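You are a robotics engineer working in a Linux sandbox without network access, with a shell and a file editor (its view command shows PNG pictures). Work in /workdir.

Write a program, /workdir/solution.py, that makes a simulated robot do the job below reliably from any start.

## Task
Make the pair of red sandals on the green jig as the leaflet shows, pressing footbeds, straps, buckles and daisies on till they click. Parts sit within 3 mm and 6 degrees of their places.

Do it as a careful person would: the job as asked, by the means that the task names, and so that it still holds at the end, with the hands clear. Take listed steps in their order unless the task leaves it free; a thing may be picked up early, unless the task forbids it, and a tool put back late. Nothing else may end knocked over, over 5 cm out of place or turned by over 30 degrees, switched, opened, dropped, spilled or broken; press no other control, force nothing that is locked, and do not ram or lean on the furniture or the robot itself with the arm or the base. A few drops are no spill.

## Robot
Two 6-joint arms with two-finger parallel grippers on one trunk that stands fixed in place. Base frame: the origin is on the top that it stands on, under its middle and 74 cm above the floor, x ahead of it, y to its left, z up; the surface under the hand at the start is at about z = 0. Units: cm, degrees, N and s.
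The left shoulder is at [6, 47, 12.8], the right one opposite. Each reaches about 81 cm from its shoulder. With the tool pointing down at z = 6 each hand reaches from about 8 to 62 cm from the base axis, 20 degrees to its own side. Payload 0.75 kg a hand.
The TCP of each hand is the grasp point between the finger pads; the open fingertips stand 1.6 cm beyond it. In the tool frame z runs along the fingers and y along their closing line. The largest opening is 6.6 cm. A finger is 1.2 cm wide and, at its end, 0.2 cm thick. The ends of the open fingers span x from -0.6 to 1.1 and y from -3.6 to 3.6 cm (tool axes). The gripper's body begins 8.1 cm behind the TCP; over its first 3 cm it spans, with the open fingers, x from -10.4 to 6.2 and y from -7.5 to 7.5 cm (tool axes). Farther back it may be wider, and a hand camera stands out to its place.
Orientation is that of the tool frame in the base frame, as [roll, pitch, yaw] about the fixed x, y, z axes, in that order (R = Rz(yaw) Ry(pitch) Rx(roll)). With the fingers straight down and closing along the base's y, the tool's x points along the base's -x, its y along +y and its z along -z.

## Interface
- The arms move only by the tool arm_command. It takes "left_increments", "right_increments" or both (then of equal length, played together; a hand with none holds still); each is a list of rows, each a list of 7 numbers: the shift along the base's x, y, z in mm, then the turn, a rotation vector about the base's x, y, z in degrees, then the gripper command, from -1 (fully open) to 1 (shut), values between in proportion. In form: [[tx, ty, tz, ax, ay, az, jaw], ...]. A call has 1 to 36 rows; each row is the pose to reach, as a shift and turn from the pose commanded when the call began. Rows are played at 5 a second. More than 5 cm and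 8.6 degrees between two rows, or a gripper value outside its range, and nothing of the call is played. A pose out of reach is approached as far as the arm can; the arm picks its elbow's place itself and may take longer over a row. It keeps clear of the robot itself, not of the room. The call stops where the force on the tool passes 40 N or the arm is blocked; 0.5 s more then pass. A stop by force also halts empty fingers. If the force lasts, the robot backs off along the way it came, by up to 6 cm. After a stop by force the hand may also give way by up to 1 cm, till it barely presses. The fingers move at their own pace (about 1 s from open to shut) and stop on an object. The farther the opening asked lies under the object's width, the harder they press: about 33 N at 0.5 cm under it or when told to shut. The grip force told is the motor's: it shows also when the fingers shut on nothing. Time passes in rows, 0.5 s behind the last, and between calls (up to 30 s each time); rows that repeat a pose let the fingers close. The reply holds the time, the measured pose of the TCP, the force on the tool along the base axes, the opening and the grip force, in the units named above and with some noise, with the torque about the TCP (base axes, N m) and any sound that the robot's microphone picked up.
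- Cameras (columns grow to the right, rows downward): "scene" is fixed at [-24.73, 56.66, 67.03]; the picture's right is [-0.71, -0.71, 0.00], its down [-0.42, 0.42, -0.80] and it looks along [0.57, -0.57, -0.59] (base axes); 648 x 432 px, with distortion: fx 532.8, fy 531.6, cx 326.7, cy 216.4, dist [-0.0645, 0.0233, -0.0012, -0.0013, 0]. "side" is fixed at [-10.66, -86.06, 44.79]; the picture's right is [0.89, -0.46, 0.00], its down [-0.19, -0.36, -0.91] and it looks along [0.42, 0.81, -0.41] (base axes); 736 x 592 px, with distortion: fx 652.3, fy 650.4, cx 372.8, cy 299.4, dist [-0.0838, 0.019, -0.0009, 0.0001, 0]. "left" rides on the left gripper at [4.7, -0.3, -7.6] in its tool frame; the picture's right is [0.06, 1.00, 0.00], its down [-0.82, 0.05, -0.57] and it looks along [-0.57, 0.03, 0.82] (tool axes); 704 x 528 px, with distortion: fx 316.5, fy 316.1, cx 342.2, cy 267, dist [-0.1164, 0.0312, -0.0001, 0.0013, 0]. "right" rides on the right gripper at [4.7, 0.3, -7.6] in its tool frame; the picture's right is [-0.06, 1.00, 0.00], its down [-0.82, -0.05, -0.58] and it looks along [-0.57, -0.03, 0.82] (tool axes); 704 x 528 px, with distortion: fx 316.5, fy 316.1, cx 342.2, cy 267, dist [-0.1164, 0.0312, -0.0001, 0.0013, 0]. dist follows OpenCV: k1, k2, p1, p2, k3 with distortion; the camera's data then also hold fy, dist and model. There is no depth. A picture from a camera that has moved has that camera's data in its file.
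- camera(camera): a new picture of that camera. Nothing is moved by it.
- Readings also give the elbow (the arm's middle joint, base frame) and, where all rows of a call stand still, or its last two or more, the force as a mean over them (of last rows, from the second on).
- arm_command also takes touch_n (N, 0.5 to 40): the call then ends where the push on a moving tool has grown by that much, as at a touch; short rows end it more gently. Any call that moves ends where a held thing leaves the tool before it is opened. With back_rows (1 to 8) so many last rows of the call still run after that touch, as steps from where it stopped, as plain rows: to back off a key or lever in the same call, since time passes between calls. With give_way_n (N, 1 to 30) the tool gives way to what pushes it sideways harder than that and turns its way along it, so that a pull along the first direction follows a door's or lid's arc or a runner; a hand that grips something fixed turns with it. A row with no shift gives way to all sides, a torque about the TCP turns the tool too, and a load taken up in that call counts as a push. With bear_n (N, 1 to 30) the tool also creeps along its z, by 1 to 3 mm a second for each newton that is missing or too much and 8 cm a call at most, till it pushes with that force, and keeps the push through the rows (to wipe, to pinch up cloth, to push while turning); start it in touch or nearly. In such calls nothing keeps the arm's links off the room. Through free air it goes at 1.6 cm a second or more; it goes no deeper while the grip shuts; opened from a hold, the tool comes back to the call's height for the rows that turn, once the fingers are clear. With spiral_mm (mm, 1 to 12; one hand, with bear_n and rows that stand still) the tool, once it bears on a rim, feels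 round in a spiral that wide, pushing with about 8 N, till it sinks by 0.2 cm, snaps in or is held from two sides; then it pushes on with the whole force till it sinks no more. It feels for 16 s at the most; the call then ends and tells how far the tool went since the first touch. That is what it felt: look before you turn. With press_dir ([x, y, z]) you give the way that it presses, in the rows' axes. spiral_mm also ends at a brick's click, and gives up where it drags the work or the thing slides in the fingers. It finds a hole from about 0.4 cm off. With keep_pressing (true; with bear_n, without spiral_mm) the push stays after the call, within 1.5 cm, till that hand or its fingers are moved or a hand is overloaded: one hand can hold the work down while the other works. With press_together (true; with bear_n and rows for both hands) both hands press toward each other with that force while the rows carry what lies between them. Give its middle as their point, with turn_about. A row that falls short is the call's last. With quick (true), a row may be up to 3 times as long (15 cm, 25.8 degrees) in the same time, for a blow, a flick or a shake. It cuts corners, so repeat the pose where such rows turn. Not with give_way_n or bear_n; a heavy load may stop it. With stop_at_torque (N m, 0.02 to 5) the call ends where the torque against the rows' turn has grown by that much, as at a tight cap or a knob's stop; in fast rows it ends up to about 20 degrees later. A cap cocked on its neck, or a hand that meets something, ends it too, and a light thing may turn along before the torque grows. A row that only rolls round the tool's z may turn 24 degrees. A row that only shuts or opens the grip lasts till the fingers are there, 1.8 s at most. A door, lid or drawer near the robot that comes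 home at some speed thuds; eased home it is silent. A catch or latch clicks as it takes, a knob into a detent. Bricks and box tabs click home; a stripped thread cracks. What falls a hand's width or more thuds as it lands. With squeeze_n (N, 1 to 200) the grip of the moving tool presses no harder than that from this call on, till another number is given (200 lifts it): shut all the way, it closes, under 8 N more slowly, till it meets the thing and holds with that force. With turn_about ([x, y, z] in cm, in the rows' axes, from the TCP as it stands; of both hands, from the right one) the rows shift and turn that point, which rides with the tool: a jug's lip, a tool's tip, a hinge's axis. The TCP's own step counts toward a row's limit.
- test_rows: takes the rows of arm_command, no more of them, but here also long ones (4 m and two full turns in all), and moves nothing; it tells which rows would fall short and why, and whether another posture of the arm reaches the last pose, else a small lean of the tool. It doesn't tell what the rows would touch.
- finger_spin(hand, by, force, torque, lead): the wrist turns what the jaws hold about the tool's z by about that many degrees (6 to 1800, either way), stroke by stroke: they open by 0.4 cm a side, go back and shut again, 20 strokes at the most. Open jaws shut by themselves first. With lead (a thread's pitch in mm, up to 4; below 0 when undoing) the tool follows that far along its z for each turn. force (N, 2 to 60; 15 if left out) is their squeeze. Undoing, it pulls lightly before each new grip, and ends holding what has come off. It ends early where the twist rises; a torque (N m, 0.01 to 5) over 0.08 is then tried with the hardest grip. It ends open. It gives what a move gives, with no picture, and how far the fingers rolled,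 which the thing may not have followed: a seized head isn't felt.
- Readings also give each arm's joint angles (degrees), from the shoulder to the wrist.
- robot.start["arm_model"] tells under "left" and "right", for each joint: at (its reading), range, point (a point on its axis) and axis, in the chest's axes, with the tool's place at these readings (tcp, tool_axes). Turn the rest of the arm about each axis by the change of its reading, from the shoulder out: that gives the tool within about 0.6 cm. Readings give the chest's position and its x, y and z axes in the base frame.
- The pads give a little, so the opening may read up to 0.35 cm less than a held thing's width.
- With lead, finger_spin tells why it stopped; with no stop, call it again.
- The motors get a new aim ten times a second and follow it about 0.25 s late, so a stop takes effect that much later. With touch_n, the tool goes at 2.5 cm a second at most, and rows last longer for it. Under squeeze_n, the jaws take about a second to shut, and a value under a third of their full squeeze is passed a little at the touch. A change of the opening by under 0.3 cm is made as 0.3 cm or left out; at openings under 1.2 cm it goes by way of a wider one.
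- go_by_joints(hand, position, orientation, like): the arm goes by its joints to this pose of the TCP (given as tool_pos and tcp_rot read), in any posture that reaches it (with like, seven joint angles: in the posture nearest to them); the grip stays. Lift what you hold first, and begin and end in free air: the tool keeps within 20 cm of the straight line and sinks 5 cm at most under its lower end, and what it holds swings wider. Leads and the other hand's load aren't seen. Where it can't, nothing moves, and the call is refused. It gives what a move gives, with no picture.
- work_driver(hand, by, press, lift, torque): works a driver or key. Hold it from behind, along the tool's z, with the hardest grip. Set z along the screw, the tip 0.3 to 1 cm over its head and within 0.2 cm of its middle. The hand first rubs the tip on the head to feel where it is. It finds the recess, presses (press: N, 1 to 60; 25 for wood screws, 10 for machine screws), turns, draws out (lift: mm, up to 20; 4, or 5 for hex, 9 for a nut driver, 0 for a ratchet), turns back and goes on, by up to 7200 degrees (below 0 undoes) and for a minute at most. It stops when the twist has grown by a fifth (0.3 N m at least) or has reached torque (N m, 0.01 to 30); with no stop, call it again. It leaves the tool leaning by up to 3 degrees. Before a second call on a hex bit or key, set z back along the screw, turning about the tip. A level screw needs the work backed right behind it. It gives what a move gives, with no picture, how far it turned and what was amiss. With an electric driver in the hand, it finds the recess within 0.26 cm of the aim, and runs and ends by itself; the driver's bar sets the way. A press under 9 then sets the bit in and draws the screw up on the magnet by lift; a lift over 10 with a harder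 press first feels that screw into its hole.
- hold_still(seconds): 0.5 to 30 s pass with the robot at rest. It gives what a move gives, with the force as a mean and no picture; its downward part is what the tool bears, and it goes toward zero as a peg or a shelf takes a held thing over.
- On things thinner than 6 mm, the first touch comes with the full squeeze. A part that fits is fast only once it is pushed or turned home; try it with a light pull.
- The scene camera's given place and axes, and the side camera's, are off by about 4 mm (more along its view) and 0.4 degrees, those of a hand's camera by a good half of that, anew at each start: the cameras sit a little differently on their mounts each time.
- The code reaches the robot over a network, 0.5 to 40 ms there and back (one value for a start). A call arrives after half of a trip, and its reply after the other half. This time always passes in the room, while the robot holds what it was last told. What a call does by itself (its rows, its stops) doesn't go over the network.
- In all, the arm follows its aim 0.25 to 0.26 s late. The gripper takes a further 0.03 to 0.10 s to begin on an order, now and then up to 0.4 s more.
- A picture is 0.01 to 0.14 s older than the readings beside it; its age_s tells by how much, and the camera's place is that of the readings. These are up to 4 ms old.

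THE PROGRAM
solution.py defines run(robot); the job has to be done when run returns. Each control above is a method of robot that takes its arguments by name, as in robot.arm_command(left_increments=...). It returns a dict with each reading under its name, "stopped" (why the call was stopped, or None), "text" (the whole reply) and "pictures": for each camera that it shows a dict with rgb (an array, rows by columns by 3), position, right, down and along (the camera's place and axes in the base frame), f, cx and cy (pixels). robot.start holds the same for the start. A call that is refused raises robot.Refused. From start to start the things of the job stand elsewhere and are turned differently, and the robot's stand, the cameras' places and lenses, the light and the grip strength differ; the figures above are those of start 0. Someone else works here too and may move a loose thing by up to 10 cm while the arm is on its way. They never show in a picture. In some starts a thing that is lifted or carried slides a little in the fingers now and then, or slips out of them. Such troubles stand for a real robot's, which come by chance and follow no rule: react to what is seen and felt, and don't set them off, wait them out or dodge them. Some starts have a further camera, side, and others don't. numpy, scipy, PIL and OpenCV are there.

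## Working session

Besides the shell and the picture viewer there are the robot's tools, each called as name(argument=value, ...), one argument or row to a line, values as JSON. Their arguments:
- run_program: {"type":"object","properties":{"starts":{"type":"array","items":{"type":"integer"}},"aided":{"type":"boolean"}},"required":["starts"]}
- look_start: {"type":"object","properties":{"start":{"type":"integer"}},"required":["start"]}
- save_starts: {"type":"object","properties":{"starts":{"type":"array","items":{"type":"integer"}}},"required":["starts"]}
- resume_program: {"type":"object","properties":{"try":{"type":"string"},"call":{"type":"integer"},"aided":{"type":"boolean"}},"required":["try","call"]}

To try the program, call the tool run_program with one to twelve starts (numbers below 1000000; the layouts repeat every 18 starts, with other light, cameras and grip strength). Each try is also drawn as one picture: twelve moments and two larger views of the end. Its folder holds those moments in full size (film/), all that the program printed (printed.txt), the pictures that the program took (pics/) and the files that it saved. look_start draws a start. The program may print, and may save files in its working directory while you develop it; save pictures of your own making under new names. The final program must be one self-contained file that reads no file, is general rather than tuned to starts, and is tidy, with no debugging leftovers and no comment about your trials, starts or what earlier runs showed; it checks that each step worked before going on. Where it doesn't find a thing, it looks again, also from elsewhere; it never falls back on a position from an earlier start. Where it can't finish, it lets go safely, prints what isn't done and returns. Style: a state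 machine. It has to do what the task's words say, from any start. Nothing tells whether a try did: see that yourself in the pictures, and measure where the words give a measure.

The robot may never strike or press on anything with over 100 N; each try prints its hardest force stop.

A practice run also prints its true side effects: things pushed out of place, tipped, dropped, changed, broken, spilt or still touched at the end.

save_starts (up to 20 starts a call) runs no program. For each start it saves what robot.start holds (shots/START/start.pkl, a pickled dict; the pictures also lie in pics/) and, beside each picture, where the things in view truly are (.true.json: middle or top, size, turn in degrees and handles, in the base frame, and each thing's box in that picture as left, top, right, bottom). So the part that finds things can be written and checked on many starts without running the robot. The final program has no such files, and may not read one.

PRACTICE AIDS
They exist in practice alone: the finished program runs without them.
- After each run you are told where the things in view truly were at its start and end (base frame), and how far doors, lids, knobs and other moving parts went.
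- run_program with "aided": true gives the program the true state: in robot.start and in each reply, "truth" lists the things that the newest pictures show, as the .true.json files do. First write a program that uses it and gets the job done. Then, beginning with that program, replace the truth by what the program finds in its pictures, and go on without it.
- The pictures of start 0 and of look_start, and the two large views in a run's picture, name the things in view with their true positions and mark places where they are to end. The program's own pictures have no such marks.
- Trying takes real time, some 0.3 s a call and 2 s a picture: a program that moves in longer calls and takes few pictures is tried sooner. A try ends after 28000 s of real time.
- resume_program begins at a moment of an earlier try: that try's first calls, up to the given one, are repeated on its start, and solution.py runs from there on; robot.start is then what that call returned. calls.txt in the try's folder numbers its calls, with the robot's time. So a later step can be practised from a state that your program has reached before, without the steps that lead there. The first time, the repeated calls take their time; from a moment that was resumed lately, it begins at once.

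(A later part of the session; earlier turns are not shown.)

```bash
cd /workdir; cat src/g_search.py src/h_parts.py src/i_bench.py
```

```text
# ---------------------------------------------------------------- searching

WORK_AREA = ((-4, 60), (-56, 56))


def evidence(view, points, colours, others):
    """For each colour, how much better it explains the picture at these points than the known things do."""
    pixels = view.project(points)
    rgb, shown = view.colours(pixels), view.shows(pixels)
    known = cast([Aspect(view, body) for body in others], pixels[shown])[1]
    explained = np.zeros(len(known))
    for colour in np.unique(known):
        explained[known == colour] = likeness(colour, rgb[shown][known == colour])
    out = np.zeros(points.shape[:-1] + (len(colours),), np.float32)
    out[shown] = np.transpose([likeness(colour, rgb[shown]) - explained for colour in colours])
    return out, shown


def sees(view, point, lowest=.55):
    ray = view.pose[:3, 3] - point
    return ray[2] > lowest * np.linalg.norm(ray) and view.shows(view.project(point[None])[None])[0, 0]


def best_views(views, point, count):
    """The nearest views of a point, chosen to look from different sides."""
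    left, chosen = [view for view in views if sees(view, point)], []
    while left and len(chosen) < count:
        def cost(view):
            ray = view.pose[:3, 3] - point
            repeats = sum(ramp(unit(ray) @ unit(other.pose[:3, 3] - point), .92, 1) for other in chosen)
            return np.linalg.norm(ray) * (1 + .5 * repeats)
        chosen.append(min(left, key=cost))
        left.remove(chosen[-1])
    return chosen


def seeds(colour, size, heights, views, others, area, count, room=None):
    """Places in the area where the views agree on unexplained patches of a colour and of about this size."""
    cell = np.clip(size / 8, .3, 1)
    xs, ys = np.arange(*area[0], cell), np.arange(*area[1], cell)
    layers = []
    for z in heights:
        grid, total, weight = level_grid(xs, ys, z), 0, .5
        for view in views:
            pixels = view.project(grid)
            near = view.shows(pixels) * ramp(unit(view.pose[:3, 3] - grid)[..., 2], .45, .7)
            total, weight = total + near * likeness(colour, view.colours(pixels)), weight + near
        layers.append(ramp(total / weight, .25, .6))
    found = np.max(layers, 0) * (room.ground(grid, 3) < BASE_TOP - .5 if room else 1)
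    for body in others:
        dots, faces = body.shape.dots(.25)
        dots = dots[np.isin(body.shape.colours[faces], LOOK_ALIKES.get(colour, colour))]
        cells = ((apply(body.pose, dots)[:, :2] - (xs[0], ys[0])) / cell).round()
        taken = np.zeros(found.shape, bool)
        taken[tuple(cells[((cells >= 0) & (cells < found.shape)).all(1)].astype(int).T)] = True
        found[ndimage.binary_dilation(taken, np.ones((3, 3)))] = 0
    middle, surround = [ndimage.gaussian_filter(found, share * size / cell, mode='constant') for share in (.33, 1.5)]
    found = middle - 1.5 * surround
    floor, places = max(.1 * found.max(), .01), []
    while found.max() > floor and len(places) < count:
        i, j = np.unravel_index(found.argmax(), found.shape)
        places.append(np.array([xs[i], ys[j]]))
        found[np.hypot(xs[:, None] - xs[i], ys - ys[j]) < .9 * size] = 0
    return places


def silhouettes(shape, poses, view, centre, cell, half, colours):
    """The shape at each pose as the view would see it on the level plane through the centre."""
    dots, faces = shape.dots(round(cell / 1.7, 2))
    eye, side = view.pose[:3, 3], 2 * half + 1
    towards = ((invert(poses) @ np.r_[eye, 1])[:, :3] - shape.middle) @ shape.normals[faces].T > 0
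    rays = (apply(poses, dots) - eye).astype(np.float32)
    cells = (eye[:2] - centre[:2] + rays[..., :2] * (centre[2] - eye[2]) / rays[..., 2:]) / cell + half + .5
    which, dot = np.nonzero(towards & ((cells >= 0) & (cells < side)).all(-1))
    labels = np.full((len(poses), side, side), -1, np.int8)
    labels[(which, *cells[which, dot].astype(int).T)] = shape.colours[faces[dot]]
    return (labels[:, None] == np.reshape(colours, (-1, 1, 1))).reshape(len(poses), -1).astype(np.float32)


def guesses(shape, rotations, place, floors, views, others, count):
    """Poses near a place, resting on one of the floors, whose silhouettes explain the views best."""
    cell, half, travel = max(.12, shape.radius / 15), 19, 10
    colours = np.unique(shape.colours)
    rotations, floors = np.tile(rotations, (len(floors), 1, 1)), np.repeat(floors, len(rotations))
    heights = floors - ((shape.corners - shape.middle) @ rotations[:, 2].T).min(0)
    poses = pose(rotations, raised(np.tile(place, (len(heights), 1)), heights)) @ shift(*-shape.middle)
    centre = np.r_[place, heights.min()]
    steps = cell * np.arange(-half - travel, half + travel + 1)
    grid = level_grid(place[0] + steps, place[1] + steps, centre[2])
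    near = [body for body in others if np.linalg.norm(body.middle - centre) < body.shape.radius + steps[-1] + 4]
    scores = np.zeros(((2 * travel + 1) ** 2, len(poses)))
    for view in views:
        windows = np.lib.stride_tricks.sliding_window_view(evidence(view, grid, colours, near)[0],
                                                           (2 * half + 1,) * 2, (0, 1))
        scores += windows.reshape(len(scores), -1) @ silhouettes(shape, poses, view, centre, cell, half, colours).T
    poses[:, :2, 3] += cell * (np.transpose(np.divmod(scores.argmax(0), 2 * travel + 1)) - travel)
    scores, chosen = scores.max(0) * cell ** 2 / max(1, len(views)), []
    for k in np.argsort(-scores):
        distance, angle = apart(np.array([p for _, p in chosen] + [poses[k]]), poses[k])
        if len(chosen) < count and scores[k] > 0 and ((angle > 28) | (distance > .5 * shape.radius))[:-1].all():
            chosen.append((scores[k], poses[k]))
    return chosen


def candidates(part, colour, views, others, area, room):
    """The most promising poses of a part in the area, from patches of one of its colours."""
    size, trials = part.shape.radius, []
    for place in seeds(colour, size, np.arange(.6, min(5, 3 * size), .7), views, others, area, 8, room):
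        grounds = room.ground(raised(place + oblong(size / 2, size / 2, size / 3), 0)).round(1)
        floors = np.percentile(grounds, [0, 50, 100], method='nearest').clip(0, np.median(grounds) + .9)
        ranked = guesses(part.shape, part.rotations(), place, np.unique(floors),
                         best_views(views, np.r_[place, 2], 5), others, 6)
        trials += [(score * .8 ** rank, guess) for rank, (score, guess) in enumerate(ranked)
                   if abs(Body(part.shape, guess).middle[1]) < WORK_AREA[1][1]]
    return [guess for _, guess in sorted(trials, key=lambda trial: -trial[0])[:14]]


def implausibility(part, views, others, room):
    """What speaks against a pose that fits the edges: wrong colours, being sunk in the ground or upside down."""
    dots = apply(part.pose, part.shape.dots(.3)[0])
    sunk = (dots[:, 2] < room.ground(dots) - .3).mean()
    return .5 * ramp(filling(part, views, others), .6, 0) + .5 * ramp(sunk, .3, .6) + .12 * (part.pose[2, 2] < -.7)
# ---------------------------------------------------------------- parts

PAD_MIDDLE, TIP = .3, 1.6  # x and z of the fingertips' middle in the tool's axes
LEANS = np.arange(-172.5, 181, 7.5)
FROM_ABOVE, FROM_THE_EDGES = LEANS[abs(LEANS) <= 38], LEANS[abs(abs(LEANS) - 90) <= 30]


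@dataclass
class Pinch:
    """A place where a left part can be taken, with the fingers leaning round the closing line."""
    point: tuple
    across: np.ndarray  # turns x into the closing line
    width: float
    depth: float  # of the fingertips beyond the point
    leans: np.ndarray
    cost: float = 0.
    funnel: float = 0.  # how much the way in and out bends towards the part's z


@dataclass
class Grasp:
    tool: np.ndarray  # in the part's axes
    way_out: np.ndarray  # in the tool's axes
    width: float
    cost: float

    @property
    def gap(self):
        return min(round(self.width + 1.2, 1), FULL_OPENING)

    def backed_off(self, tool, distance):
        return tool @ shift(*distance * self.way_out)


@dataclass(eq=False)
class Kind:
    name: str
    shape: Shape
    colours: tuple  # what to look for
    seat: tuple  # its place on the left outsole
    lead_in: float  # how far above its seat it first meets the sandal
    leans: list  # turns about x and y in which it may be found
    pinches: list
    folds: int = 1  # how many turns about z look the same
    soft: bool = False  # it gives in the grip
    small: bool = False  # one picture doesn't tell its distance, so the camera should look straight down on it


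def band_pinches(points):
    """Pinches of an arch's band from its edges, at points given by x, z and the slope of the band's normal."""
    return [Pinch((x, 0, z), turn(1, -slope), .4, .2, FROM_THE_EDGES, 14) for x, z, slope in points]


ACROSS, ALONG = turn(2, 0), turn(2, 90)
UPRIGHT, FLAT = [(0, 0)], [(0, 0), (90, 0), (-90, 0), (112, 0), (-112, 0)]
TUMBLED = [(0, 0), (90, 0), (-90, 0), (0, 90), (0, -90), (180, 0)]
OUTSOLE, FOOTBED, *_ = KINDS = [
    Kind('outsole', make_outsole(), (CREAM,), (0, 0, 0), .8, UPRIGHT,
         [Pinch((-.11, -.7, .6), ACROSS, 5.6, .32, FROM_ABOVE),
          Pinch((-.07, -3, .6), ACROSS, 5.2, .32, FROM_ABOVE, 5)], soft=True),
    Kind('footbed', make_footbed(), (TAN,), (0, 0, 1), .6, UPRIGHT,
         [Pinch((-.1, -.6, .6), ACROSS, 5.46, .25, FROM_ABOVE),
          Pinch((-.08, -2.75, 1.1), ACROSS, 5.05, .6, FROM_ABOVE, 8)], soft=True),
    Kind('heel strap', make_heel_strap(), (RED,), (0, -6.15, 1.66), .9, TUMBLED,
         [Pinch((0, 1.4, 3.5), ACROSS, 5.2, .7, LEANS), Pinch((0, -2.03, 3.8), ALONG, .4, .6, LEANS, 6)]
         + [Pinch((x, 1.5, 3.8), ACROSS, .4, .5, LEANS, 7) for x in (-2.4, 2.4)]),
    Kind('instep strap', make_arch(2.535, 1.3, [2.62, 2.92, 3.24, 3.22, 2.95, 2.82, 2.75, 2.68, 2.58], 1.1, .21, 4.83),
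         (RED,), (-.08, -.52, 1.7), .9, FLAT,
         [Pinch((0, 0, 1.7), ACROSS, 5.4, .45, LEANS, 0, .8), Pinch((STUD_X, 0, 4.2), ALONG, 2.2, .9, FROM_ABOVE, 3)]
         + band_pinches([(2.535, 1.1, 0), (-2.535, 1.1, 0), (2.2, 3.3, 25), (-2, 3.1, 143)])),
    Kind('toe strap', make_arch(3.02, 1.2, [3.06, 3.02, 2.69, 2.34, 2.14, 2.15, 2.32, 2.63, 2.96], .8, .25, 3.81),
         (RED,), (.04, 3.63, 1.7), .9, FLAT,
         [Pinch((0, 0, 1.5), ACROSS, 6.4, .34, LEANS, 5, .8), Pinch((0, 0, 3.3), ALONG, 1.6, .9, FROM_ABOVE)]
         + band_pinches([(3.02, 1, 0), (-3.02, 1, 0), (1.7, 3.3, 78), (-1.6, 3, 116)])),
    Kind('buckle', make_buckle(), (RED, STEEL), (-.08 + STUD_X, -.52, 6.55), .5,
         [(0, 0), (30, 0), (0, 30), (22, 22), (22, -22), (90, 0), (0, 90), (180, 0)],
         [Pinch((0, 0, .4), ALONG, 1.9, .15, LEANS), Pinch((0, 0, .4), ACROSS, 2.4, .15, LEANS, .5)],
         folds=2, small=True),
    Kind('daisy', make_daisy(), (YELLOW, WHITE), (.04 + STUD_X, 3.63, 5.53), .5,
         [(0, 0), (35, 0), (60, 0), (90, 0), (180, 0)],
         [Pinch((0, 0, .38), turn(2, yaw), 1.9, .13, LEANS) for yaw in (22.5, 67.5, 112.5, 157.5)],
         folds=8, small=True),
]


class Part(Body):
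    def __init__(self, kind, side):
        super().__init__(kind.shape if side > 0 else kind.shape.mirrored(), None)
        self.kind, self.side = kind, side
        self.name = ('left ' if side > 0 else 'right ') + kind.name
        self.seat = shift(*np.multiply(kind.seat, (side, 1, 1)))
        self.on_jig = None  # its pose on the jig, once it is seated
        self.failed_grasps = []

    def rotations(self):
        """The ways it may lie, for a search."""
        leans = np.array([turn(0, x) @ turn(1, y) for x, y in self.kind.leans])
        return (turn(2, np.arange(0, 360, 12))[:, None] @ leans).reshape(-1, 3, 3)

    def clearance(self, grasp):
        """How far the open fingers stay from the part on their way in."""
        dots = apply(invert(np.array([grasp.backed_off(grasp.tool, way) for way in (0, .6, 1.2, 1.8, 2.4)])),
                     self.shape.dots(.2)[0])
        x, y, z = dots[..., 0], abs(dots[..., 1]) - grasp.gap / 2, dots[..., 2]
        depths, *limits = np.transpose(FINGER)
        x0, x1, y0, y1 = [np.interp(z, depths, limit) for limit in limits]
        return np.max([x0 - x, x - x1, y0 - y, y - y1, z - TIP], 0).min()

    def grasps(self):
        """The ways to take it; tight ones and those like a failed one cost more."""
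        out, mirror = [], np.diag([self.side, 1, 1])
        for pinch, flip in itertools.product(self.kind.pinches, (-90, 90)):
            for lean in pinch.leans:
                depth = pinch.depth - .25 * abs(np.sin(np.radians(2 * lean))) * (pinch.depth < .35)
                tool = (pose(mirror @ pinch.across @ mirror @ down(flip, lean), mirror @ pinch.point)
                        @ shift(-PAD_MIDDLE, 0, depth - TIP))
                grasp = Grasp(tool, unit(pinch.funnel * tool[2, :3] - (0, 0, 1)), pinch.width, pinch.cost)
                for failed in self.failed_grasps:
                    distance, angle = apart(tool @ shift(z=TIP), failed.tool @ shift(z=TIP))
                    grasp.cost += 4 * (distance < 1) * ramp(angle, 30, 0)
                clearance = self.clearance(grasp) if pinch.width < 1 else 1
                grasp.cost += 10 * ramp(clearance, .5, .25)
                if clearance > .25:
                    out.append(grasp)
        return out
# ---------------------------------------------------------------- the bench

GOOD_FIT = .5
UNSEEN_HEIGHT = 7
IN_HAND = spread((.1, .15, .3), (2, 5, 2))  # how far a part may shift in the grip: level, between the pads, down


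class Bench:
    """What is known about the things on the table."""

    def __init__(self, hands):
        self.hands, self.calibration = hands, Calibration()
        self.jig = Body(make_jig(), None)
        self.boards = {1: Body(make_board(), None), -1: Body(make_board().mirrored(), None)}
        self.parts = [Part(kind, side) for kind in KINDS for side in (1, -1)]

    @property
    def landmarks(self):
        return [body for body in (self.jig, *self.boards.values()) if body.pose is not None]

    @property
    def bodies(self):
        return self.landmarks + [part for part in self.parts if part.pose is not None]

    def leaflet(self):
        """The middle of the leaflet's lower edge, just behind the boards."""
        places = np.array([board.pose[:2, 3] for board in self.boards.values()])
        return places[:, 0].mean() + LEAFLET_GAP, places[:, 1].mean()

    def half(self, side, overlap=-8):
        """The area on one side of the table's middle, reaching over it by the overlap."""
        return WORK_AREA[0], sorted((self.leaflet()[1] - overlap * side, WORK_AREA[1][side > 0]))

    def room(self, without=()):
        bases = [hand.shoulder[:3, 3] for hand in self.hands]
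        if len(self.landmarks) < 3:
            return Room([], bases, (44, 0), UNSEEN_HEIGHT)
        return Room([body for body in self.bodies if body not in without], bases, self.leaflet())

    def calibrate(self):
        self.calibration.solve()
        for part in self.parts:
            if part.on_jig is not None:
                part.pose = self.jig.pose @ part.on_jig

    def sandal(self, side):
        return [part for part in self.parts if part.side == side and part.on_jig is not None]

    def seat_of(self, part):
        """Where a part belongs; of the turns that look the same, the one nearest to how it is now."""
        below, fold = self.sandal(part.side), 360 / part.kind.folds
        if not below:
            return self.jig.pose @ shift(*FOOTPRINT * (part.side, 1, 1)) @ shift(z=.08)
        seat = below[0].pose @ part.seat
        return seat @ pose(turn(2, fold * round(yaw_of(invert(seat) @ part.pose) / fold)))

    def accept(self, part, views):
        """The part is on; the views show where that has left the sandal."""
        part.pose = self.seat_of(part)
        part.on_jig = invert(self.jig.pose) @ part.pose
        self.fit_sandal(part.side, views, .3)

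    def fit_sandal(self, side, views, doubt):
        """Slides and turns a sandal on the jig to where the views show it."""
        sandal = self.sandal(side)
        fit = fit_edges(sandal, views, self.bodies, sandal[0].pose, spread((doubt, doubt, .002), (.01, .01, 8 * doubt)),
                        (8, 5, 3, 2))
        for part in sandal:
            part.pose = fit.carry @ part.pose
            part.on_jig = invert(self.jig.pose) @ part.pose
        return fit

    def sight(self, view, landmark, reaches, doubt):
        """Fits a landmark in one view, whose pose may be off by about doubt cm, for the calibration."""
        fit = fit_edges([landmark], [view], self.bodies, view.pose, spread(doubt, 2 * doubt), reaches, 6.)
        if fit.count > 12 and fit.share > .45:
            self.calibration.add(view, landmark, invert(view.pose) @ fit.carry @ landmark.pose, fit.information)
        return fit

    def learn_from(self, view):
        for landmark in self.landmarks:
            self.sight(view, landmark, (8, 4, 2), .3)
        self.calibrate()

    def spot(self, landmark, colour, yaws, views, area):
        """Finds a landmark in the first view that shows it well, however far that view's pose is off."""
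        for view in views:
            trials = []
            for place in seeds(colour, landmark.shape.radius, [1.], [view], [], area, 1):
                for _, guess in guesses(landmark.shape, turn(2, yaws), place, [0], [view], [], 8):
                    fit = fit_edges([Body(landmark.shape, guess)], [view], [], view.pose, spread(1.5, 4),
                                    (28, 20, 12, 8, 5, 3), 6.)
                    trials.append((fit.share * (fit.count > 100), fit.carry @ guess, fit.information))
            share, seen, information = max(trials, key=lambda trial: trial[0], default=(0, None, None))
            if share > (.7 if landmark is self.jig else .45):
                if landmark.pose is None:
                    landmark.pose = level_pose(*seen[:2, 3], 0, yaw_of(seen))
                self.calibration.add(view, landmark, invert(view.pose) @ seen, information)
                self.calibrate()
                return True
        return False

    def find_landmarks(self, hand, views):
        """Calibrates an arm on the jig and on its own board; False if one of them isn't found."""
        for landmark, colour, yaws, middle in ((self.jig, GREEN, np.arange(0, 360, 10), 0),
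                                               (self.boards[hand.side], BROWN, np.arange(-120, -59, 6), 28)):
            centre = np.array([33, middle * hand.side, 1])
            ranked = sorted(views, key=lambda view: -view.shows(view.project(
                level_grid(np.arange(-12, 13), np.arange(-12, 13), 0) + centre)).sum()
                / np.linalg.norm(view.pose[:3, 3] - centre) ** .5)
            if not self.spot(landmark, colour, yaws, ranked[:4], centre[:2, None] + (-22, 22)):
                return False
            for view in ranked[:6]:
                self.sight(view, landmark, (24, 16, 10, 6, 3), 1.)
                self.calibrate()
        return True

    def recalibrate(self, views, reaches):
        self.calibration.sightings.clear()
        for view, landmark in itertools.product(views, self.landmarks):
            self.sight(view, landmark, reaches, .3)
        self.calibrate()

    def refine(self, part, views, reaches=(6, 3, 2), doubt=(.3, 6)):
        """Fits a part's pose to the views; doubt says how far off it may be, in cm and degrees."""
        fit = fit_edges([part], views, self.bodies, shift(*part.middle), spread(*doubt), reaches,
                        min(4., 1.5 * part.shape.radius), .5)
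        part.pose = fit.carry @ part.pose
        return fit

    def measure(self, part, views):
        """Like refine, but takes a part to lie flat unless the pictures speak against it."""
        free, leaning = self.refine(part, views), part.pose
        up = unit(part.pose[2, :3] * (abs(part.pose[2, :3]) == abs(part.pose[2, :3]).max()))
        if up @ part.pose[2, :3] > np.cos(np.radians(14)):
            middle = shift(*part.middle)
            part.pose = middle @ from_twist(np.r_[0, 0, 0, np.cross(part.pose[:3, :3] @ up, (0, 0, 1))]) @ invert(
                middle) @ part.pose
            flat = self.refine(part, views, (8, 4, 3, 2), (.2, (.2, .2, 4)))
            if flat.share > free.share - .12:
                return flat
        part.pose = leaning
        return free

    def find_in_hand(self, part, shape, view):
        """Fits a held part, which may have slid down or swung between the pads; None if it isn't seen."""
        others = [body for body in self.bodies if body is not part]
        pads = view.tool @ shift(PAD_MIDDLE, 0, TIP - .4)
        level = unit(np.cross(pads[:3, 1], (0, 0, 1)))
        frame = pose(np.c_[level, pads[:3, 1], np.cross(level, pads[:3, 1])], pads[:3, 3])

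        def fit(swing, slide, spreads):
            guess = frame @ pose(turn(1, swing), slide) @ invert(frame) @ part.pose
            result = fit_edges([Body(shape, guess)], [view], others, frame, spreads, (14, 9, 5, 3, 2),
                               min(4., 2 * shape.radius), .7)
            return result.share, result.carry @ guess

        share, seen = fit(0, (0, 0, 0), IN_HAND)
        if share < .68:
            shifts = [(swing, (0, 0, z)) for swing in (0, -12, 12, -25, 25, -40, 40, -55, 55) for z in (0, -.5)]
            shifts += [(0, (x, 0, 0)) for x in (-1.4, -.7, .7, 1.4)]
            best = max((fit(swing, slide, 2 * IN_HAND) for swing, slide in shifts), key=lambda trial: trial[0])
            if best[0] > max(.6 if part.kind.small else .45, share + .12):
                share, seen = best
        return seen if share > .3 else None

    def find(self, part, views, area):
        """Searches these views for a part, within the area; it has no pose afterwards if it isn't there."""
        expected, part.pose = [] if part.pose is None else [part.pose], None
        others, room, bare = self.bodies, self.room(), self.room(self.parts)
        for colour in part.kind.colours:
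            fits = []
            for part.pose in expected + candidates(part, colour, views, others, area, room):
                near = best_views(views, part.middle, 5)
                share = self.refine(part, near, (12, 8, 5, 3, 2), (.5, 12)).share
                if share > GOOD_FIT:
                    fits.append((share - implausibility(part, near, others, bare), part.pose))
            share, part.pose = max(fits, key=lambda fit: fit[0], default=(0, None))
            if share > GOOD_FIT:
                return self.measure(part, best_views(views, part.middle, 5))
        part.pose = None
        return None
```

```bash
cd /workdir; cat src/a_geometry.py src/e_room.py src/f_hand.py src/j_plan.py; cat dev/d.py dev/t6.py
```

```text
"""Makes the pair of sandals on the jig, in the order of the leaflet.

The hand cameras are calibrated on the fingers, the jig and the boards; every
part is found by fitting its mesh to the edges in the pictures.  A state machine
then looks, plans, picks, carries, seats and checks one part after the other.
Units are cm, degrees and N; poses are 4 x 4 matrices.
"""
import collections
import contextlib
import copy
import functools
import itertools
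from dataclasses import dataclass, replace

import cv2
import numpy as np
from numpy.linalg import inv as invert
from scipy import ndimage
from scipy.interpolate import CubicSpline
from scipy.spatial.transform import Rotation


# ---------------------------------------------------------------- geometry

def turn(axis, degrees):
    """Rotation matrices about the x, y or z axis (0, 1, 2)."""
    angle = np.radians(degrees)
    out = np.zeros(np.shape(angle) + (3, 3))
    i, j = (axis + 1) % 3, (axis + 2) % 3
    out[..., axis, axis] = 1
    out[..., i, i] = out[..., j, j] = np.cos(angle)
    out[..., j, i] = np.sin(angle)
    out[..., i, j] = -np.sin(angle)
    return out


def pose(rotation=np.eye(3), at=(0, 0, 0)):
    shape = np.broadcast_shapes(np.shape(rotation)[:-2], np.shape(at)[:-1])
    out = np.zeros(shape + (4, 4))
    out[..., :3, :3], out[..., :3, 3], out[..., 3, 3] = rotation, at, 1
    return out


def shift(x=0., y=0., z=0.):
    return pose(at=(x, y, z))


def level_pose(x, y, z, yaw):
    return pose(turn(2, yaw), np.stack(np.broadcast_arrays(x, y, z), -1))


def level_grid(xs, ys, z):
    return np.stack(np.broadcast_arrays(xs[:, None], ys, z), -1)


def apply(frame, points):
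    """Points (n, 3) carried by one pose or by a stack of poses."""
    return points @ np.swapaxes(frame[..., :3, :3], -1, -2) + frame[..., None, :3, 3]


def from_twist(twist):
    """Pose from a shift and a rotation vector in radians."""
    twist = np.asarray(twist, float)
    return pose(Rotation.from_rotvec(twist[..., 3:]).as_matrix(), twist[..., :3])


def to_twist(frame):
    return np.concatenate([frame[..., :3, 3], Rotation.from_matrix(frame[..., :3, :3]).as_rotvec()], -1)


def apart(a, b):
    """Distance and angle between two poses."""
    twist = to_twist(invert(a) @ b)
    return np.linalg.norm(twist[..., :3], axis=-1), np.degrees(np.linalg.norm(twist[..., 3:], axis=-1))


def between(a, b, shares):
    """Poses on the straight way from a to b."""
    return a @ from_twist(np.multiply.outer(shares, to_twist(invert(a) @ b)))


def yaw_of(frame):
    return np.degrees(np.arctan2(frame[..., 1, 0], frame[..., 0, 0]))


def tilt_of(frame):
    return np.degrees(np.arccos(np.clip(frame[..., 2, 2], -1, 1)))


def unit(vectors):
    return vectors / (np.linalg.norm(vectors, axis=-1, keepdims=True) + 1e-12)


def ramp(x, zero, one):
    return np.clip((x - zero) / (one - zero), 0, 1)


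def spread(shift_cm, turn_degrees):
    """Standard deviations of a twist; either part may be given by axis."""
    return np.r_[np.broadcast_to(shift_cm, 3), np.radians(np.broadcast_to(turn_degrees, 3))]


def down(yaw=0., pitch=0.):
    """Tool rotation with the fingers down, leaning by pitch away from the camera."""
    return turn(2, yaw) @ turn(1, -np.asarray(pitch, float)) @ np.diag([-1., 1., -1.])
# ---------------------------------------------------------------- free space

BASE_RADIUS, BASE_TOP, POLE_RADIUS = 10.5, 8., 5.
LEAFLET_GAP, LEAFLET_HALF_WIDTH, LEAFLET_SLOPE, LEAFLET_TOP = 15., 22., 2., 30.


@functools.lru_cache(maxsize=None)
def gripper_points(opening):
    """Points on the gripper in tool axes, and the level of clearance that each needs."""
    sections = np.array(FINGER)
    depths = np.r_[np.linspace(1.6, -.8, 9), np.linspace(-1.4, -6.2, 8)]
    rings = finger_rings(np.c_[depths, np.array([np.interp(depths, sections[:, 0], column)
                                                 for column in sections.T[1:]]).T], opening)
    rings = np.concatenate([rings, (2 * rings + rings[:, [1, 0, 3, 2]]) / 3], 1).reshape(-1, 3)
    fingers = np.vstack([rings, rings * [1, -1, 1]])
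    rim = oblong(8.3, 7.5, 1.5, 2) + (-2.1, 0)
    rim = np.vstack([rim + share * (np.roll(rim, 1, 0) - rim) for share in np.arange(8) / 8])
    wrist = 4.5 * turn(2, np.arange(12) * 30)[:, :2, 0]
    body = np.vstack([raised(rim, -8.1), raised(rim[::3] / 2, -8.1), raised(rim[::2], -11.5),
                      *[raised(wrist, z) for z in (-16, -20, -24)]])
    return np.vstack([fingers, body]), np.r_[np.digitize(-fingers[:, 2], [0, 3]), np.full(len(body), 3)]


class Room:
    """Height maps of what stands on the table, grown by margins from narrow to wide."""

    CELL, CORNER, SIZE = .15, np.array([-15., -66.]), (580, 880)
    MARGINS = (1, 2, 3, 5, 8, 12)  # cells

    def __init__(self, bodies, bases, leaflet, floor=0):
        x, y = np.ogrid[:self.SIZE[0], :self.SIZE[1]]
        x, y = (x + .5) * self.CELL + self.CORNER[0], (y + .5) * self.CELL + self.CORNER[1]
        heights = np.clip((x - leaflet[0]) * LEAFLET_SLOPE, 0, LEAFLET_TOP) * (abs(y - leaflet[1]) < LEAFLET_HALF_WIDTH)
        heights[np.hypot(x, y) < POLE_RADIUS] = 200
        for base in bases:
            heights[np.hypot(x - base[0], y - base[1]) < BASE_RADIUS] = BASE_TOP
        heights = np.maximum(heights, floor).astype(np.float32)
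        for body in bodies:
            dots = apply(body.pose, body.shape.dots(self.CELL / 1.4)[0])
            np.maximum.at(heights.ravel(), self.cells(dots), dots[:, 2].astype(np.float32))
        maps = []
        for margin in range(1, self.MARGINS[-1] + 1):
            heights = cv2.dilate(heights, cv2.getStructuringElement(
                cv2.MORPH_RECT if margin % 3 == 2 else cv2.MORPH_CROSS, (3, 3)))
            if margin in self.MARGINS:
                maps.append(heights.ravel() + np.float32(.6 * margin * self.CELL))
        self.maps = np.array(maps)

    def cells(self, points):
        row, column = [np.clip(((points[..., k] - self.CORNER[k]) / self.CELL).astype(np.int32), 0, self.SIZE[k] - 1)
                       for k in (0, 1)]
        return row * self.SIZE[1] + column

    def ground(self, points, level=0):
        """Height of the highest thing under and round the points."""
        return self.maps[level, self.cells(points)] - .6 * self.MARGINS[level] * self.CELL

    def roominess(self, poses, points, levels, sink=0.):
        """0 where the points collide at these poses, up to 3 where they have plenty of room."""
        world = apply(poses.astype(np.float32), points.astype(np.float32))
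        cells, z = self.cells(world), world[..., 2] - np.reshape(sink, (-1, 1))
        return sum((z > self.maps[np.minimum(levels + extra, len(self.maps) - 1), cells]).all(-1).astype(int)
                   for extra in range(3))
# ---------------------------------------------------------------- arms

FULL_OPENING = 6.6
NEUTRAL = np.array([0, -8, 108, 0, 80, 0.])


class Blocked(Exception):
    """A move ended before its goal."""


def camera_pose(picture):
    axes = np.c_[picture['right'], picture['down'], picture['along']]
    return pose(Rotation.from_matrix(axes).as_matrix(), picture['position'])


class Hand:
    """One arm, moved in true poses of the tool despite its sag, friction and misreadings."""

    def __init__(self, robot, name):
        self.robot, self.name = robot, name
        self.side = 1 if name == 'left' else -1
        self.shoulder = pose(at=np.round(np.add(robot.start['chest position'],
                                                robot.start['arm_model'][name]['point'][1]), 1))
        self.snapped = False  # a part was heard to click on, and not to pop off again
        self.popped = False  # some part was heard to pop off
        self.read(robot.start)
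        self.linkage = Linkage(self.shoulder, invert(self.reading) @ camera_pose(robot.start['pictures'][name]))
        self.aim, self.aim_is_exact = self.reading, False
        self.lag = np.zeros(6)  # what the joints were last found to fall short by, near this posture
        self.grip, self.gains = FULL_OPENING, np.ones(3, np.float32)

    def view(self):
        return View(self.robot.camera(camera=self.name)['pictures'][self.name], self.linkage, self.joints, self.gains)

    def learn_camera(self, views):
        """Balances the colours on the bare table, and finds the camera's mount from the fingers' edges."""
        grid = level_grid(np.arange(8, 17, .5), self.side * np.arange(0, 28, .5), 0)
        rgb = np.vstack([view.colours(view.project(grid))[view.shows(view.project(grid))] for view in views])
        self.gains *= TABLE_GREY / np.median(rgb[rgb.min(1) > .5 * np.percentile(rgb, 90)], 0)
        nudges = list(itertools.product((-.35, 0, .35), repeat=3))
        for trials, count in ((zip(itertools.cycle(views), nudges), 1), (itertools.product(views, [(0, 0, 0)]), 5)):
            best = sorted(itertools.starmap(self.fit_fingers, trials), key=lambda fit: -fit[0])[:count]
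            self.linkage.mount = self.linkage.mount @ from_twist(np.median([twist for _, twist in best], 0))
        for view in views:
            view.hide_fingers(FINGER, self.opening)

    def fit_fingers(self, view, nudge):
        """How well the fingers fit a view when sought from this nudge, and the change of the mount that it calls for."""
        view = copy.copy(view)
        view.free = view.free.copy()
        view.hide_fingers(FINGER[:-1], self.opening)
        fingers = Body(make_fingers(FINGERTIP, self.opening), view.tool @ shift(*nudge))
        fit = fit_edges([fingers], [view], [], view.pose, spread(.3, .5), (20, 14, 10, 6, 3, 2), 3.)
        return fit.share, to_twist(invert(fit.carry @ fingers.pose @ self.linkage.mount) @ view.pose)

    def read(self, reply):
        self.reading = pose(Rotation.from_euler('xyz', reply[self.name + '_tcp_rot'], degrees=True).as_matrix(),
                            reply[self.name + '_tool_pos'])
        self.joints = solve_chain(invert(self.shoulder) @ self.reading)
        self.opening = reply[self.name + '_opening']
        self.force = np.array(reply.get(self.name + '_mean force', reply[self.name + '_wrist_force']))
        self.posture = reply[self.name + '_joint angles']
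        heard = reply.get('heard', '')
        self.snapped = (self.snapped or 'snap' in heard) and 'pop' not in heard
        self.popped |= 'pop' in heard

    @property
    def tool(self):
        return self.linkage.tool(self.joints)

    def aims(self, joints, ways=0.):
        """Commands that bring the joints to these angles when they turn these ways."""
        sag, friction = np.swapaxes([sag_and_friction(row) for row in joints], 0, 1)
        return joints - sag + self.lag + friction * ways

    def rows(self, aims, origin):
        poses = self.shoulder @ chain(aims)[0]
        turns = Rotation.from_matrix(poses[:, :3, :3] @ origin[:3, :3].T).as_rotvec(degrees=True)
        for before, after in itertools.pairwise(turns):
            if np.linalg.norm(after - before) > 180:
                after -= 360 * unit(after)
        jaw = np.clip(1 - 2 * self.grip / FULL_OPENING, -1, 1)
        rows = np.c_[10 * (poses[:, :3, 3] - origin[:3, 3]), turns, np.full(len(poses), jaw)]
        return {self.name + '_increments': rows.tolist()}, poses[-1]

    def play(self, aims, **options):
        before = invert(self.shoulder) @ self.aim
        distance, angle = apart(before, chain(aims[0])[0])
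        lead_in = np.linspace(solve_chain(before), aims[0], int(max(distance / 4, angle / 7)) + 2)[1:-1]
        aims = np.vstack([lead_in, aims])
        for first in range(0, len(aims), 24):
            rows, last = self.rows(aims[first:first + 24], self.aim)
            reply = self.robot.arm_command(**rows, **options)
            self.aim = last
            self.read(reply)
            if reply['stopped'] or 'out of reach' in reply['text']:
                self.aim, self.aim_is_exact = self.reading, False
                raise Blocked(reply['stopped'] or 'out of reach')

    def recover_aim(self):
        """After a stop the commanded pose is known only roughly; a move by joints sets it anew."""
        if not self.aim_is_exact:
            self.aim = self.shoulder @ chain(self.aims([self.joints])[0])[0]
            angles = Rotation.from_matrix(self.aim[:3, :3]).as_euler('xyz', degrees=True)
            self.read(self.robot.go_by_joints(hand=self.name, position=self.aim[:3, 3].tolist(),
                                              orientation=angles.tolist(), like=list(self.posture)))
            self.aim_is_exact = True

    def follow(self, path, speed=3.5):
        """Runs along a dense path of joint angles, at most speed cm a row, easing in and out."""
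        poses = chain(path)[0]
        distance, angle = apart(poses[:-1], poses[1:])
        length = np.r_[0, np.cumsum(np.maximum(distance / speed, angle / min(6., 3 * speed)))]
        count = int(length[-1]) + 2
        pace = np.ones(count)
        pace[[0, -1]] = .5
        at = np.cumsum(pace) / pace.sum() * length[-1]
        joints = np.array([np.interp(at, length, column) for column in path.T]).T
        ways = np.clip(np.diff(joints, axis=0, prepend=path[:1]) / .05, -1, 1)
        self.play(np.vstack([self.aims(joints, ways), self.aims(joints[-1:], ways[-1]), self.aims(joints[-1:])]))

    def slide(self, goal, speed=1.):
        """Goes straight to the goal."""
        path = self.linkage.joints(between(self.tool, goal, np.linspace(0, 1, 12)))
        if not within_limits(path, -3).all():
            raise Blocked('out of reach')
        self.follow(path, speed)

    def settle(self, goal, tolerance=.06, tries=5):
        """Nudges the joints, in free air, until the fingertips rest at the goal."""
        wanted = self.linkage.joints(goal)
        for _ in range(tries):
            if self.miss(goal) < tolerance:
                break
            nudge = self.aims([wanted], np.clip((wanted - self.joints) / .04, -1, 1))
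            self.play(np.vstack([nudge, nudge, self.aims([wanted])]))
            self.lag = np.clip(self.lag + .6 * (wanted - self.joints), -.5, .5)

    def miss(self, goal):
        distance, angle = apart(self.tool @ shift(z=1.6), goal @ shift(z=1.6))
        return max(distance, angle / 10)

    def push(self, over, force):
        """Presses straight down with this force, from its present height over that pose."""
        joints = self.linkage.joints(shift(z=self.tool[2, 3] - over[2, 3]) @ over)
        tool, points, axes = chain(joints)
        give = np.cross(axes, tool[:3, 3] + TIP * tool[:3, 2] - points)[:, 2] / -STIFFNESS
        self.play(self.aims([joints] * 3, np.clip(give / .01, -1, 1)) + force * give)

    def relax(self):
        """Stops pressing, and stays where it is."""
        self.play(self.aims([self.joints] * 3))

    def set_grip(self, opening, rows=4, **options):
        self.grip = opening
        self.play(np.repeat(self.aims([self.joints]), rows, 0), **options)

    def detour(self, goal, shares, swerve=0.):
        """Joint angles to the goal, rising by these shares towards the neutral posture after and before the ends."""
        ends = np.array([self.joints, self.linkage.joints(goal)])
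        neutral = np.where([True, False, False, False, False, True], ends, NEUTRAL) + swerve
        vias = np.clip(ends + np.c_[list(shares)] * (neutral - ends), JOINT_LOW - 3, JOINT_HIGH + 3)
        return np.vstack([np.linspace(a, b, 1 + int(abs(b - a).max() / 1.5), endpoint=False)
                          for a, b in itertools.pairwise([ends[0], *vias, ends[1]])] + [ends[1]])

    def route(self, goal, room, points, levels, tight):
        """A path of joint angles to the goal that keeps these points of the tool clear, or None.

        Where it is tight, the path may swerve any way and pass closer to things.
        """
        if not within_limits(self.linkage.joints(goal), -3) or not room.roominess(goal[None], points, levels)[0]:
            return None
        ways = [(shares, 0.) for shares in sorted(itertools.product((0, .25, .55, 1), repeat=2), key=sum)]
        if tight:
            dice = np.random.default_rng(0)
            ways = [(dice.uniform(.1, 1, 2), dice.normal(0, (30, 20, 20, 25, 20, 50), (2, 6))) for _ in range(120)]
        refusals = 0
        for shares, swerve in ways:
            path = self.detour(goal, shares, swerve)
            poses = self.linkage.tool(path)
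            travelled = np.r_[0, np.cumsum(apart(poses[:-1], poses[1:])[0])]
            from_ends = np.minimum(travelled, travelled[-1] - travelled)
            roominess = room.roominess(poses, points, levels, np.minimum(.3 * from_ends, 2.5))
            needed = np.digitize(from_ends, (2, 6) if tight else (1, 3, 6))
            if (roominess >= needed)[travelled > 1].all() and min(shares) >= refusals / (8 if tight else 2):
                if self.can_follow(path[::-4][::-1]):
                    return path
                refusals += 1
        return None

    def can_follow(self, path):
        """Whether the robot would keep clear of itself on this path."""
        picks = np.unique(np.linspace(0, len(path) - 1, 30).round().astype(int))
        rows, _ = self.rows(self.aims(path[picks]), self.aim)
        return 'fall short' not in self.robot.test_rows(**rows)['text']

    def viewpoints(self, target, distance, heading, pitch):
        """Tool poses that show the target above the fingertips, those most like the wish first."""
        turns, leans, nearer = [grid.ravel() for grid in np.meshgrid(
            np.arange(-180, 180, 15), np.arange(-30, 46, 7.5), (1, .85, .7, 1.2))]
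        cameras = pose(down(heading + turns, pitch + leans)) @ self.linkage.mount
        cameras[:, :3, 3] = target - distance * nearer[:, None] * (cameras[:, :3, :3] @ unit(np.array([0, -.36, 1])))
        tools = cameras @ invert(self.linkage.mount)
        from_base = np.linalg.norm(np.array([cameras, tools])[..., :2, 3] - self.shoulder[:2, 3], axis=-1).min(0)
        order = np.argsort((turns / 35) ** 2 + (leans / 14) ** 2 + (np.log(nearer) / .17) ** 2
                           + 8 * ramp(from_base, 18, 10))
        return tools[order[within_limits(self.linkage.joints(tools), 3)[order]]]

    def upright_poses(self):
        """The tool's pose with the fingers straight down, turned as little as possible first."""
        return pose(down(yaw_of(self.tool) + 180 + np.array([0, 45, -45, 90, -90, 180])), self.tool[:3, 3])
# ---------------------------------------------------------------- planning

STAND_OFF = 4.5
STEP_COST = 8.
SIGHT = unit(np.array([-4.4, 0, 9]))  # from the camera to the fingertips, in the tool's axes


@dataclass
class Step:
    """One carry of a part: to its seat, or to a place from which it can be taken better."""
    hand: Hand
    grasp: Grasp
    goal: np.ndarray
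    seats: bool


def posture_cost(hand, tools):
    """How awkward tool poses are for an arm; infinite where it can't take them."""
    joints = hand.linkage.joints(tools)
    slack = np.minimum(joints - JOINT_LOW, JOINT_HIGH - joints)
    from_base = np.linalg.norm(tools[..., :2, 3] - hand.shoulder[:2, 3], axis=-1)
    cost = (4 * (ramp(slack, 25, 0) ** 2 * (1, 1, 1, 1, 1, .3)).sum(-1) + 4 * ramp(from_base, 22, 12)
            + (np.degrees(np.arccos(np.clip(-tools[..., 2, 2], -1, 1))) / 28) ** 2)
    return np.where(within_limits(joints, 2), cost, np.inf)


def grasp_costs(hands, grasps, poses, room):
    """Cost of each hand and grasp for taking or leaving a part at each of the poses."""
    costs = np.full((len(poses), len(hands), len(grasps)), np.inf)
    for g, grasp in enumerate(grasps):
        tools = poses @ grasp.tool
        which = np.flatnonzero(tools[:, 2, 2] < -.45)
        postures = np.transpose([np.max([posture_cost(hand, at) for at in (
            tools[which], grasp.backed_off(tools[which], STAND_OFF), shift(z=STAND_OFF) @ tools[which])], 0)
            for hand in hands])
        reached = np.isfinite(postures).any(1)
        which, postures = which[reached], postures[reached]
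        roominess = np.full(len(which), 3)
        for distance in (0, 1.2, 3):
            free = roominess > 0
            roominess[free] = np.minimum(roominess[free], room.roominess(
                grasp.backed_off(tools[which[free]], distance), *gripper_points(grasp.gap)))
        costs[which, :, g] = postures + grasp.cost / 2 + np.array([np.inf, 4, 1, 0])[roominess, None]
    return costs


def free_spots(part, room, hands):
    """Roomy level places for setting a part down: some near each arm and some between them."""
    grid = level_grid(np.arange(8, 50, 1.), np.arange(-45, 46, 1.), 0)
    ground = room.ground(grid)
    size = 2 * int(part.shape.radius + 1.2) + 1
    level = (ndimage.maximum_filter(ground, size) - ndimage.minimum_filter(ground, size) < .05) & (ground < 1.2)
    space = ndimage.distance_transform_edt(ground < 2)
    grid[..., 2] = ground
    spots = []
    for wish in [(14, 0)] + [hand.shoulder[:2, 3] + (x, -hand.side * y) for hand in hands
                             for x, y in ((8, 28), (28, 14))]:
        merit = np.where(level, 3 * np.minimum(space, 9) - np.linalg.norm(grid[..., :2] - wish, axis=-1), -np.inf)
        if np.isfinite(merit.max()):
            spots.append(grid[np.unravel_index(merit.argmax(), merit.shape)].copy())
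            level &= np.linalg.norm(grid[..., :2] - spots[-1][:2], axis=-1) > 4
    return spots


def resting_poses(part, spots):
    """The part at each spot, turned all ways, on each side on which it rests safely."""
    leans = [turn(0, x) @ turn(1, y) for x, y in part.kind.leans if x % 90 == y % 90 == 0]
    rotations = (turn(2, np.arange(0, 360, 20))[:, None] @ leans).reshape(-1, 3, 3)
    heights = -((part.shape.corners - part.shape.middle) @ rotations[:, 2].T).min(0)
    return np.vstack([pose(rotations, spot + np.outer(heights, (0, 0, 1))) @ shift(*-part.shape.middle)
                      for spot in spots])


class Planner:
    """Finds the cheapest way of a part to its seat, by way of other places if need be."""

    def __init__(self, part, seat, hands, room, under_way=None):
        self.part, self.hands, self.room = part, hands, room
        self.grasps = part.grasps() + ([under_way.grasp] if under_way else [])
        seats = seat @ pose(turn(2, np.arange(part.kind.folds) * 360 / part.kind.folds))
        self.poses, self.first_rest = np.vstack([part.pose[None], seats]), 1 + len(seats)
        self.costs = grasp_costs(hands, self.grasps, self.poses, room)
        downward = 80 * SIGHT if part.kind.small else np.array([0, 0, 25])
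        self.costs[1:] += [np.linalg.norm(downward) + grasp.tool[2, :3] @ downward + grasp.cost
                           for grasp in self.grasps]
        if under_way:
            self.costs[0] = np.inf
            self.costs[0, hands.index(under_way.hand), -1] = 0

    def bar_seats(self):
        """The part has to be set down and taken anew before it goes to its seat."""
        self.costs[1:self.first_rest, :, -1] = np.inf

    def first_step(self):
        direct = (self.costs[0] + self.costs[1:self.first_rest].min(0)).min()
        if direct > STEP_COST + 4 and len(self.poses) == self.first_rest:
            rests = resting_poses(self.part, free_spots(self.part, self.room, self.hands))
            self.poses = np.vstack([self.poses, rests])
            self.costs = np.vstack([self.costs, grasp_costs(self.hands, self.grasps, rests, self.room)])
        to_go = np.full(len(self.poses), np.inf)
        for _ in range(5):
            to_go[0], to_go[1:self.first_rest] = np.inf, 0
            onward = self.costs + to_go[:, None, None]
            to_go = (self.costs + onward.min(0)).min((1, 2)) + STEP_COST
        totals = self.costs[0] + onward.min(0)
        if not np.isfinite(totals.min()):
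            return None
        h, g = np.unravel_index(totals.argmin(), totals.shape)
        goal = onward[:, h, g].argmin()
        self.chosen = np.array([0, goal]), h, g
        return Step(self.hands[h], self.grasps[g], self.poses[goal], goal < self.first_rest)

    def rule_out(self, ends):
        """Bars the last step's grasp at its start, its goal or both."""
        nodes, h, g = self.chosen
        self.costs[nodes[ends], h, g] = np.inf
import sys; sys.path[:0]=['/workdir/dev','/workdir']
from sol import *
from tools import *
import time
np.set_printoptions(precision=2,suppress=True,linewidth=200)
class Stub:
    def __init__(s,start): s.start=start
def load(run):
    st,out=pickle.load(open(glob.glob(f'/workdir/runs/*_start{run}/data.pkl')[-1],'rb'))
    for _,r,_,_ in out:
        for p in r['pictures'].values(): p['rgb']=cv2.imdecode(p['rgb'],1)
    return st,out
def overlay(v,bodies,box=None,scale=1,reach=3,gamma=1.,mask=True):
    box=box or(0,0,*v.image.shape[1::-1]);img=np.clip(v.image*v.gains,0,255).astype(np.uint8)[:,:,::-1].copy()
    if mask: img[v.free==0,0]=np.maximum(img[v.free==0,0],90)
    im=crop(img,box,scale,None,gamma);A=[Aspect(v,b) for b in bodies]
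    for a in A:
        P,n,c=a.outline(A,4.)
        if not len(P): continue
        uv=v.pixels(P);o,w=v.find_edges(uv,n,c,reach)
        for p,nn,oo,ww in zip(uv,n,o,w):
            f=lambda p:tuple((((p-box[:2]+.5)*scale-.5)*16).astype(int))
            if ww>.12: cv2.line(im,f(p),f(p+oo*nn),(0,255,255),1,cv2.LINE_AA,4)
            cv2.circle(im,f(p),14,(0,255,0) if ww>.12 else (255,0,255),-1,cv2.LINE_AA,4)
    return im
def closeup(v,b,bodies,size=330,pad=12,gamma=.7,reach=3):
    uv=v.project(apply(b.pose,b.shape.corners));c=(uv.min(0)+uv.max(0))/2;half=int(np.ptp(uv,axis=0).max()/2+pad);x,y=max(int(c[0])-half,0),max(int(c[1])-half,0)
    return cv2.resize(overlay(v,bodies,(x,y,x+2*half,y+2*half),size/2/half,reach,gamma),(size,size))
def ck(run,call):
    import sol
    if not hasattr(sol,'unpickle'):
        src=open('/workdir/dev/hook.py').read().replace("LOG=open('log.txt','w')","LOG=None");exec(src,sol.__dict__)
    return sol.unpickle(glob.glob(f'/workdir/runs/{run}*/ck{call}.pkl')[0])
def tw(T): t=to_twist(T);return np.r_[t[:3],np.degrees(t[3:])].round(2)
def show(ims,cols=None,name='a'):
    cols=cols or len(ims);h=max(i.shape[0] for i in ims);w=max(i.shape[1] for i in ims)
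    ims=[np.pad(i,((0,h-i.shape[0]),(0,w-i.shape[1]),(0,0))) for i in ims];ims+=[ims[0]*0]*(-len(ims)%cols)
    cv2.imwrite(f'/workdir/tmp/{name}.png',np.vstack([np.hstack(ims[k:k+cols]) for k in range(0,len(ims),cols)]))
import json
def picview(f,hand):
    pic=json.load(open(f+'.json'));pic['rgb']=cv2.imread(f+'.png')[:,:,::-1].copy()
    v=View(pic,hand.linkage,solve_chain(invert(hand.shoulder)@camera_pose(pic)@invert(hand.given_mount)),hand.gains)
    v.hide_fingers(FINGER,hand.opening);return v
from t2 import *
ims=[]
for run,c in(('028_start210','fail231'),('028_start205','fail574'),('028_start204','fail201')):
    j=ck(run,c);p=j.part;b=j.bench
    if p.pose is None: p.pose=ck(run,193).part.pose
    for v in j.views: ims.append(closeup(v,p,b.bodies,440,8,.8,4))
show(ims[::2]+ims[1::2],3)
```

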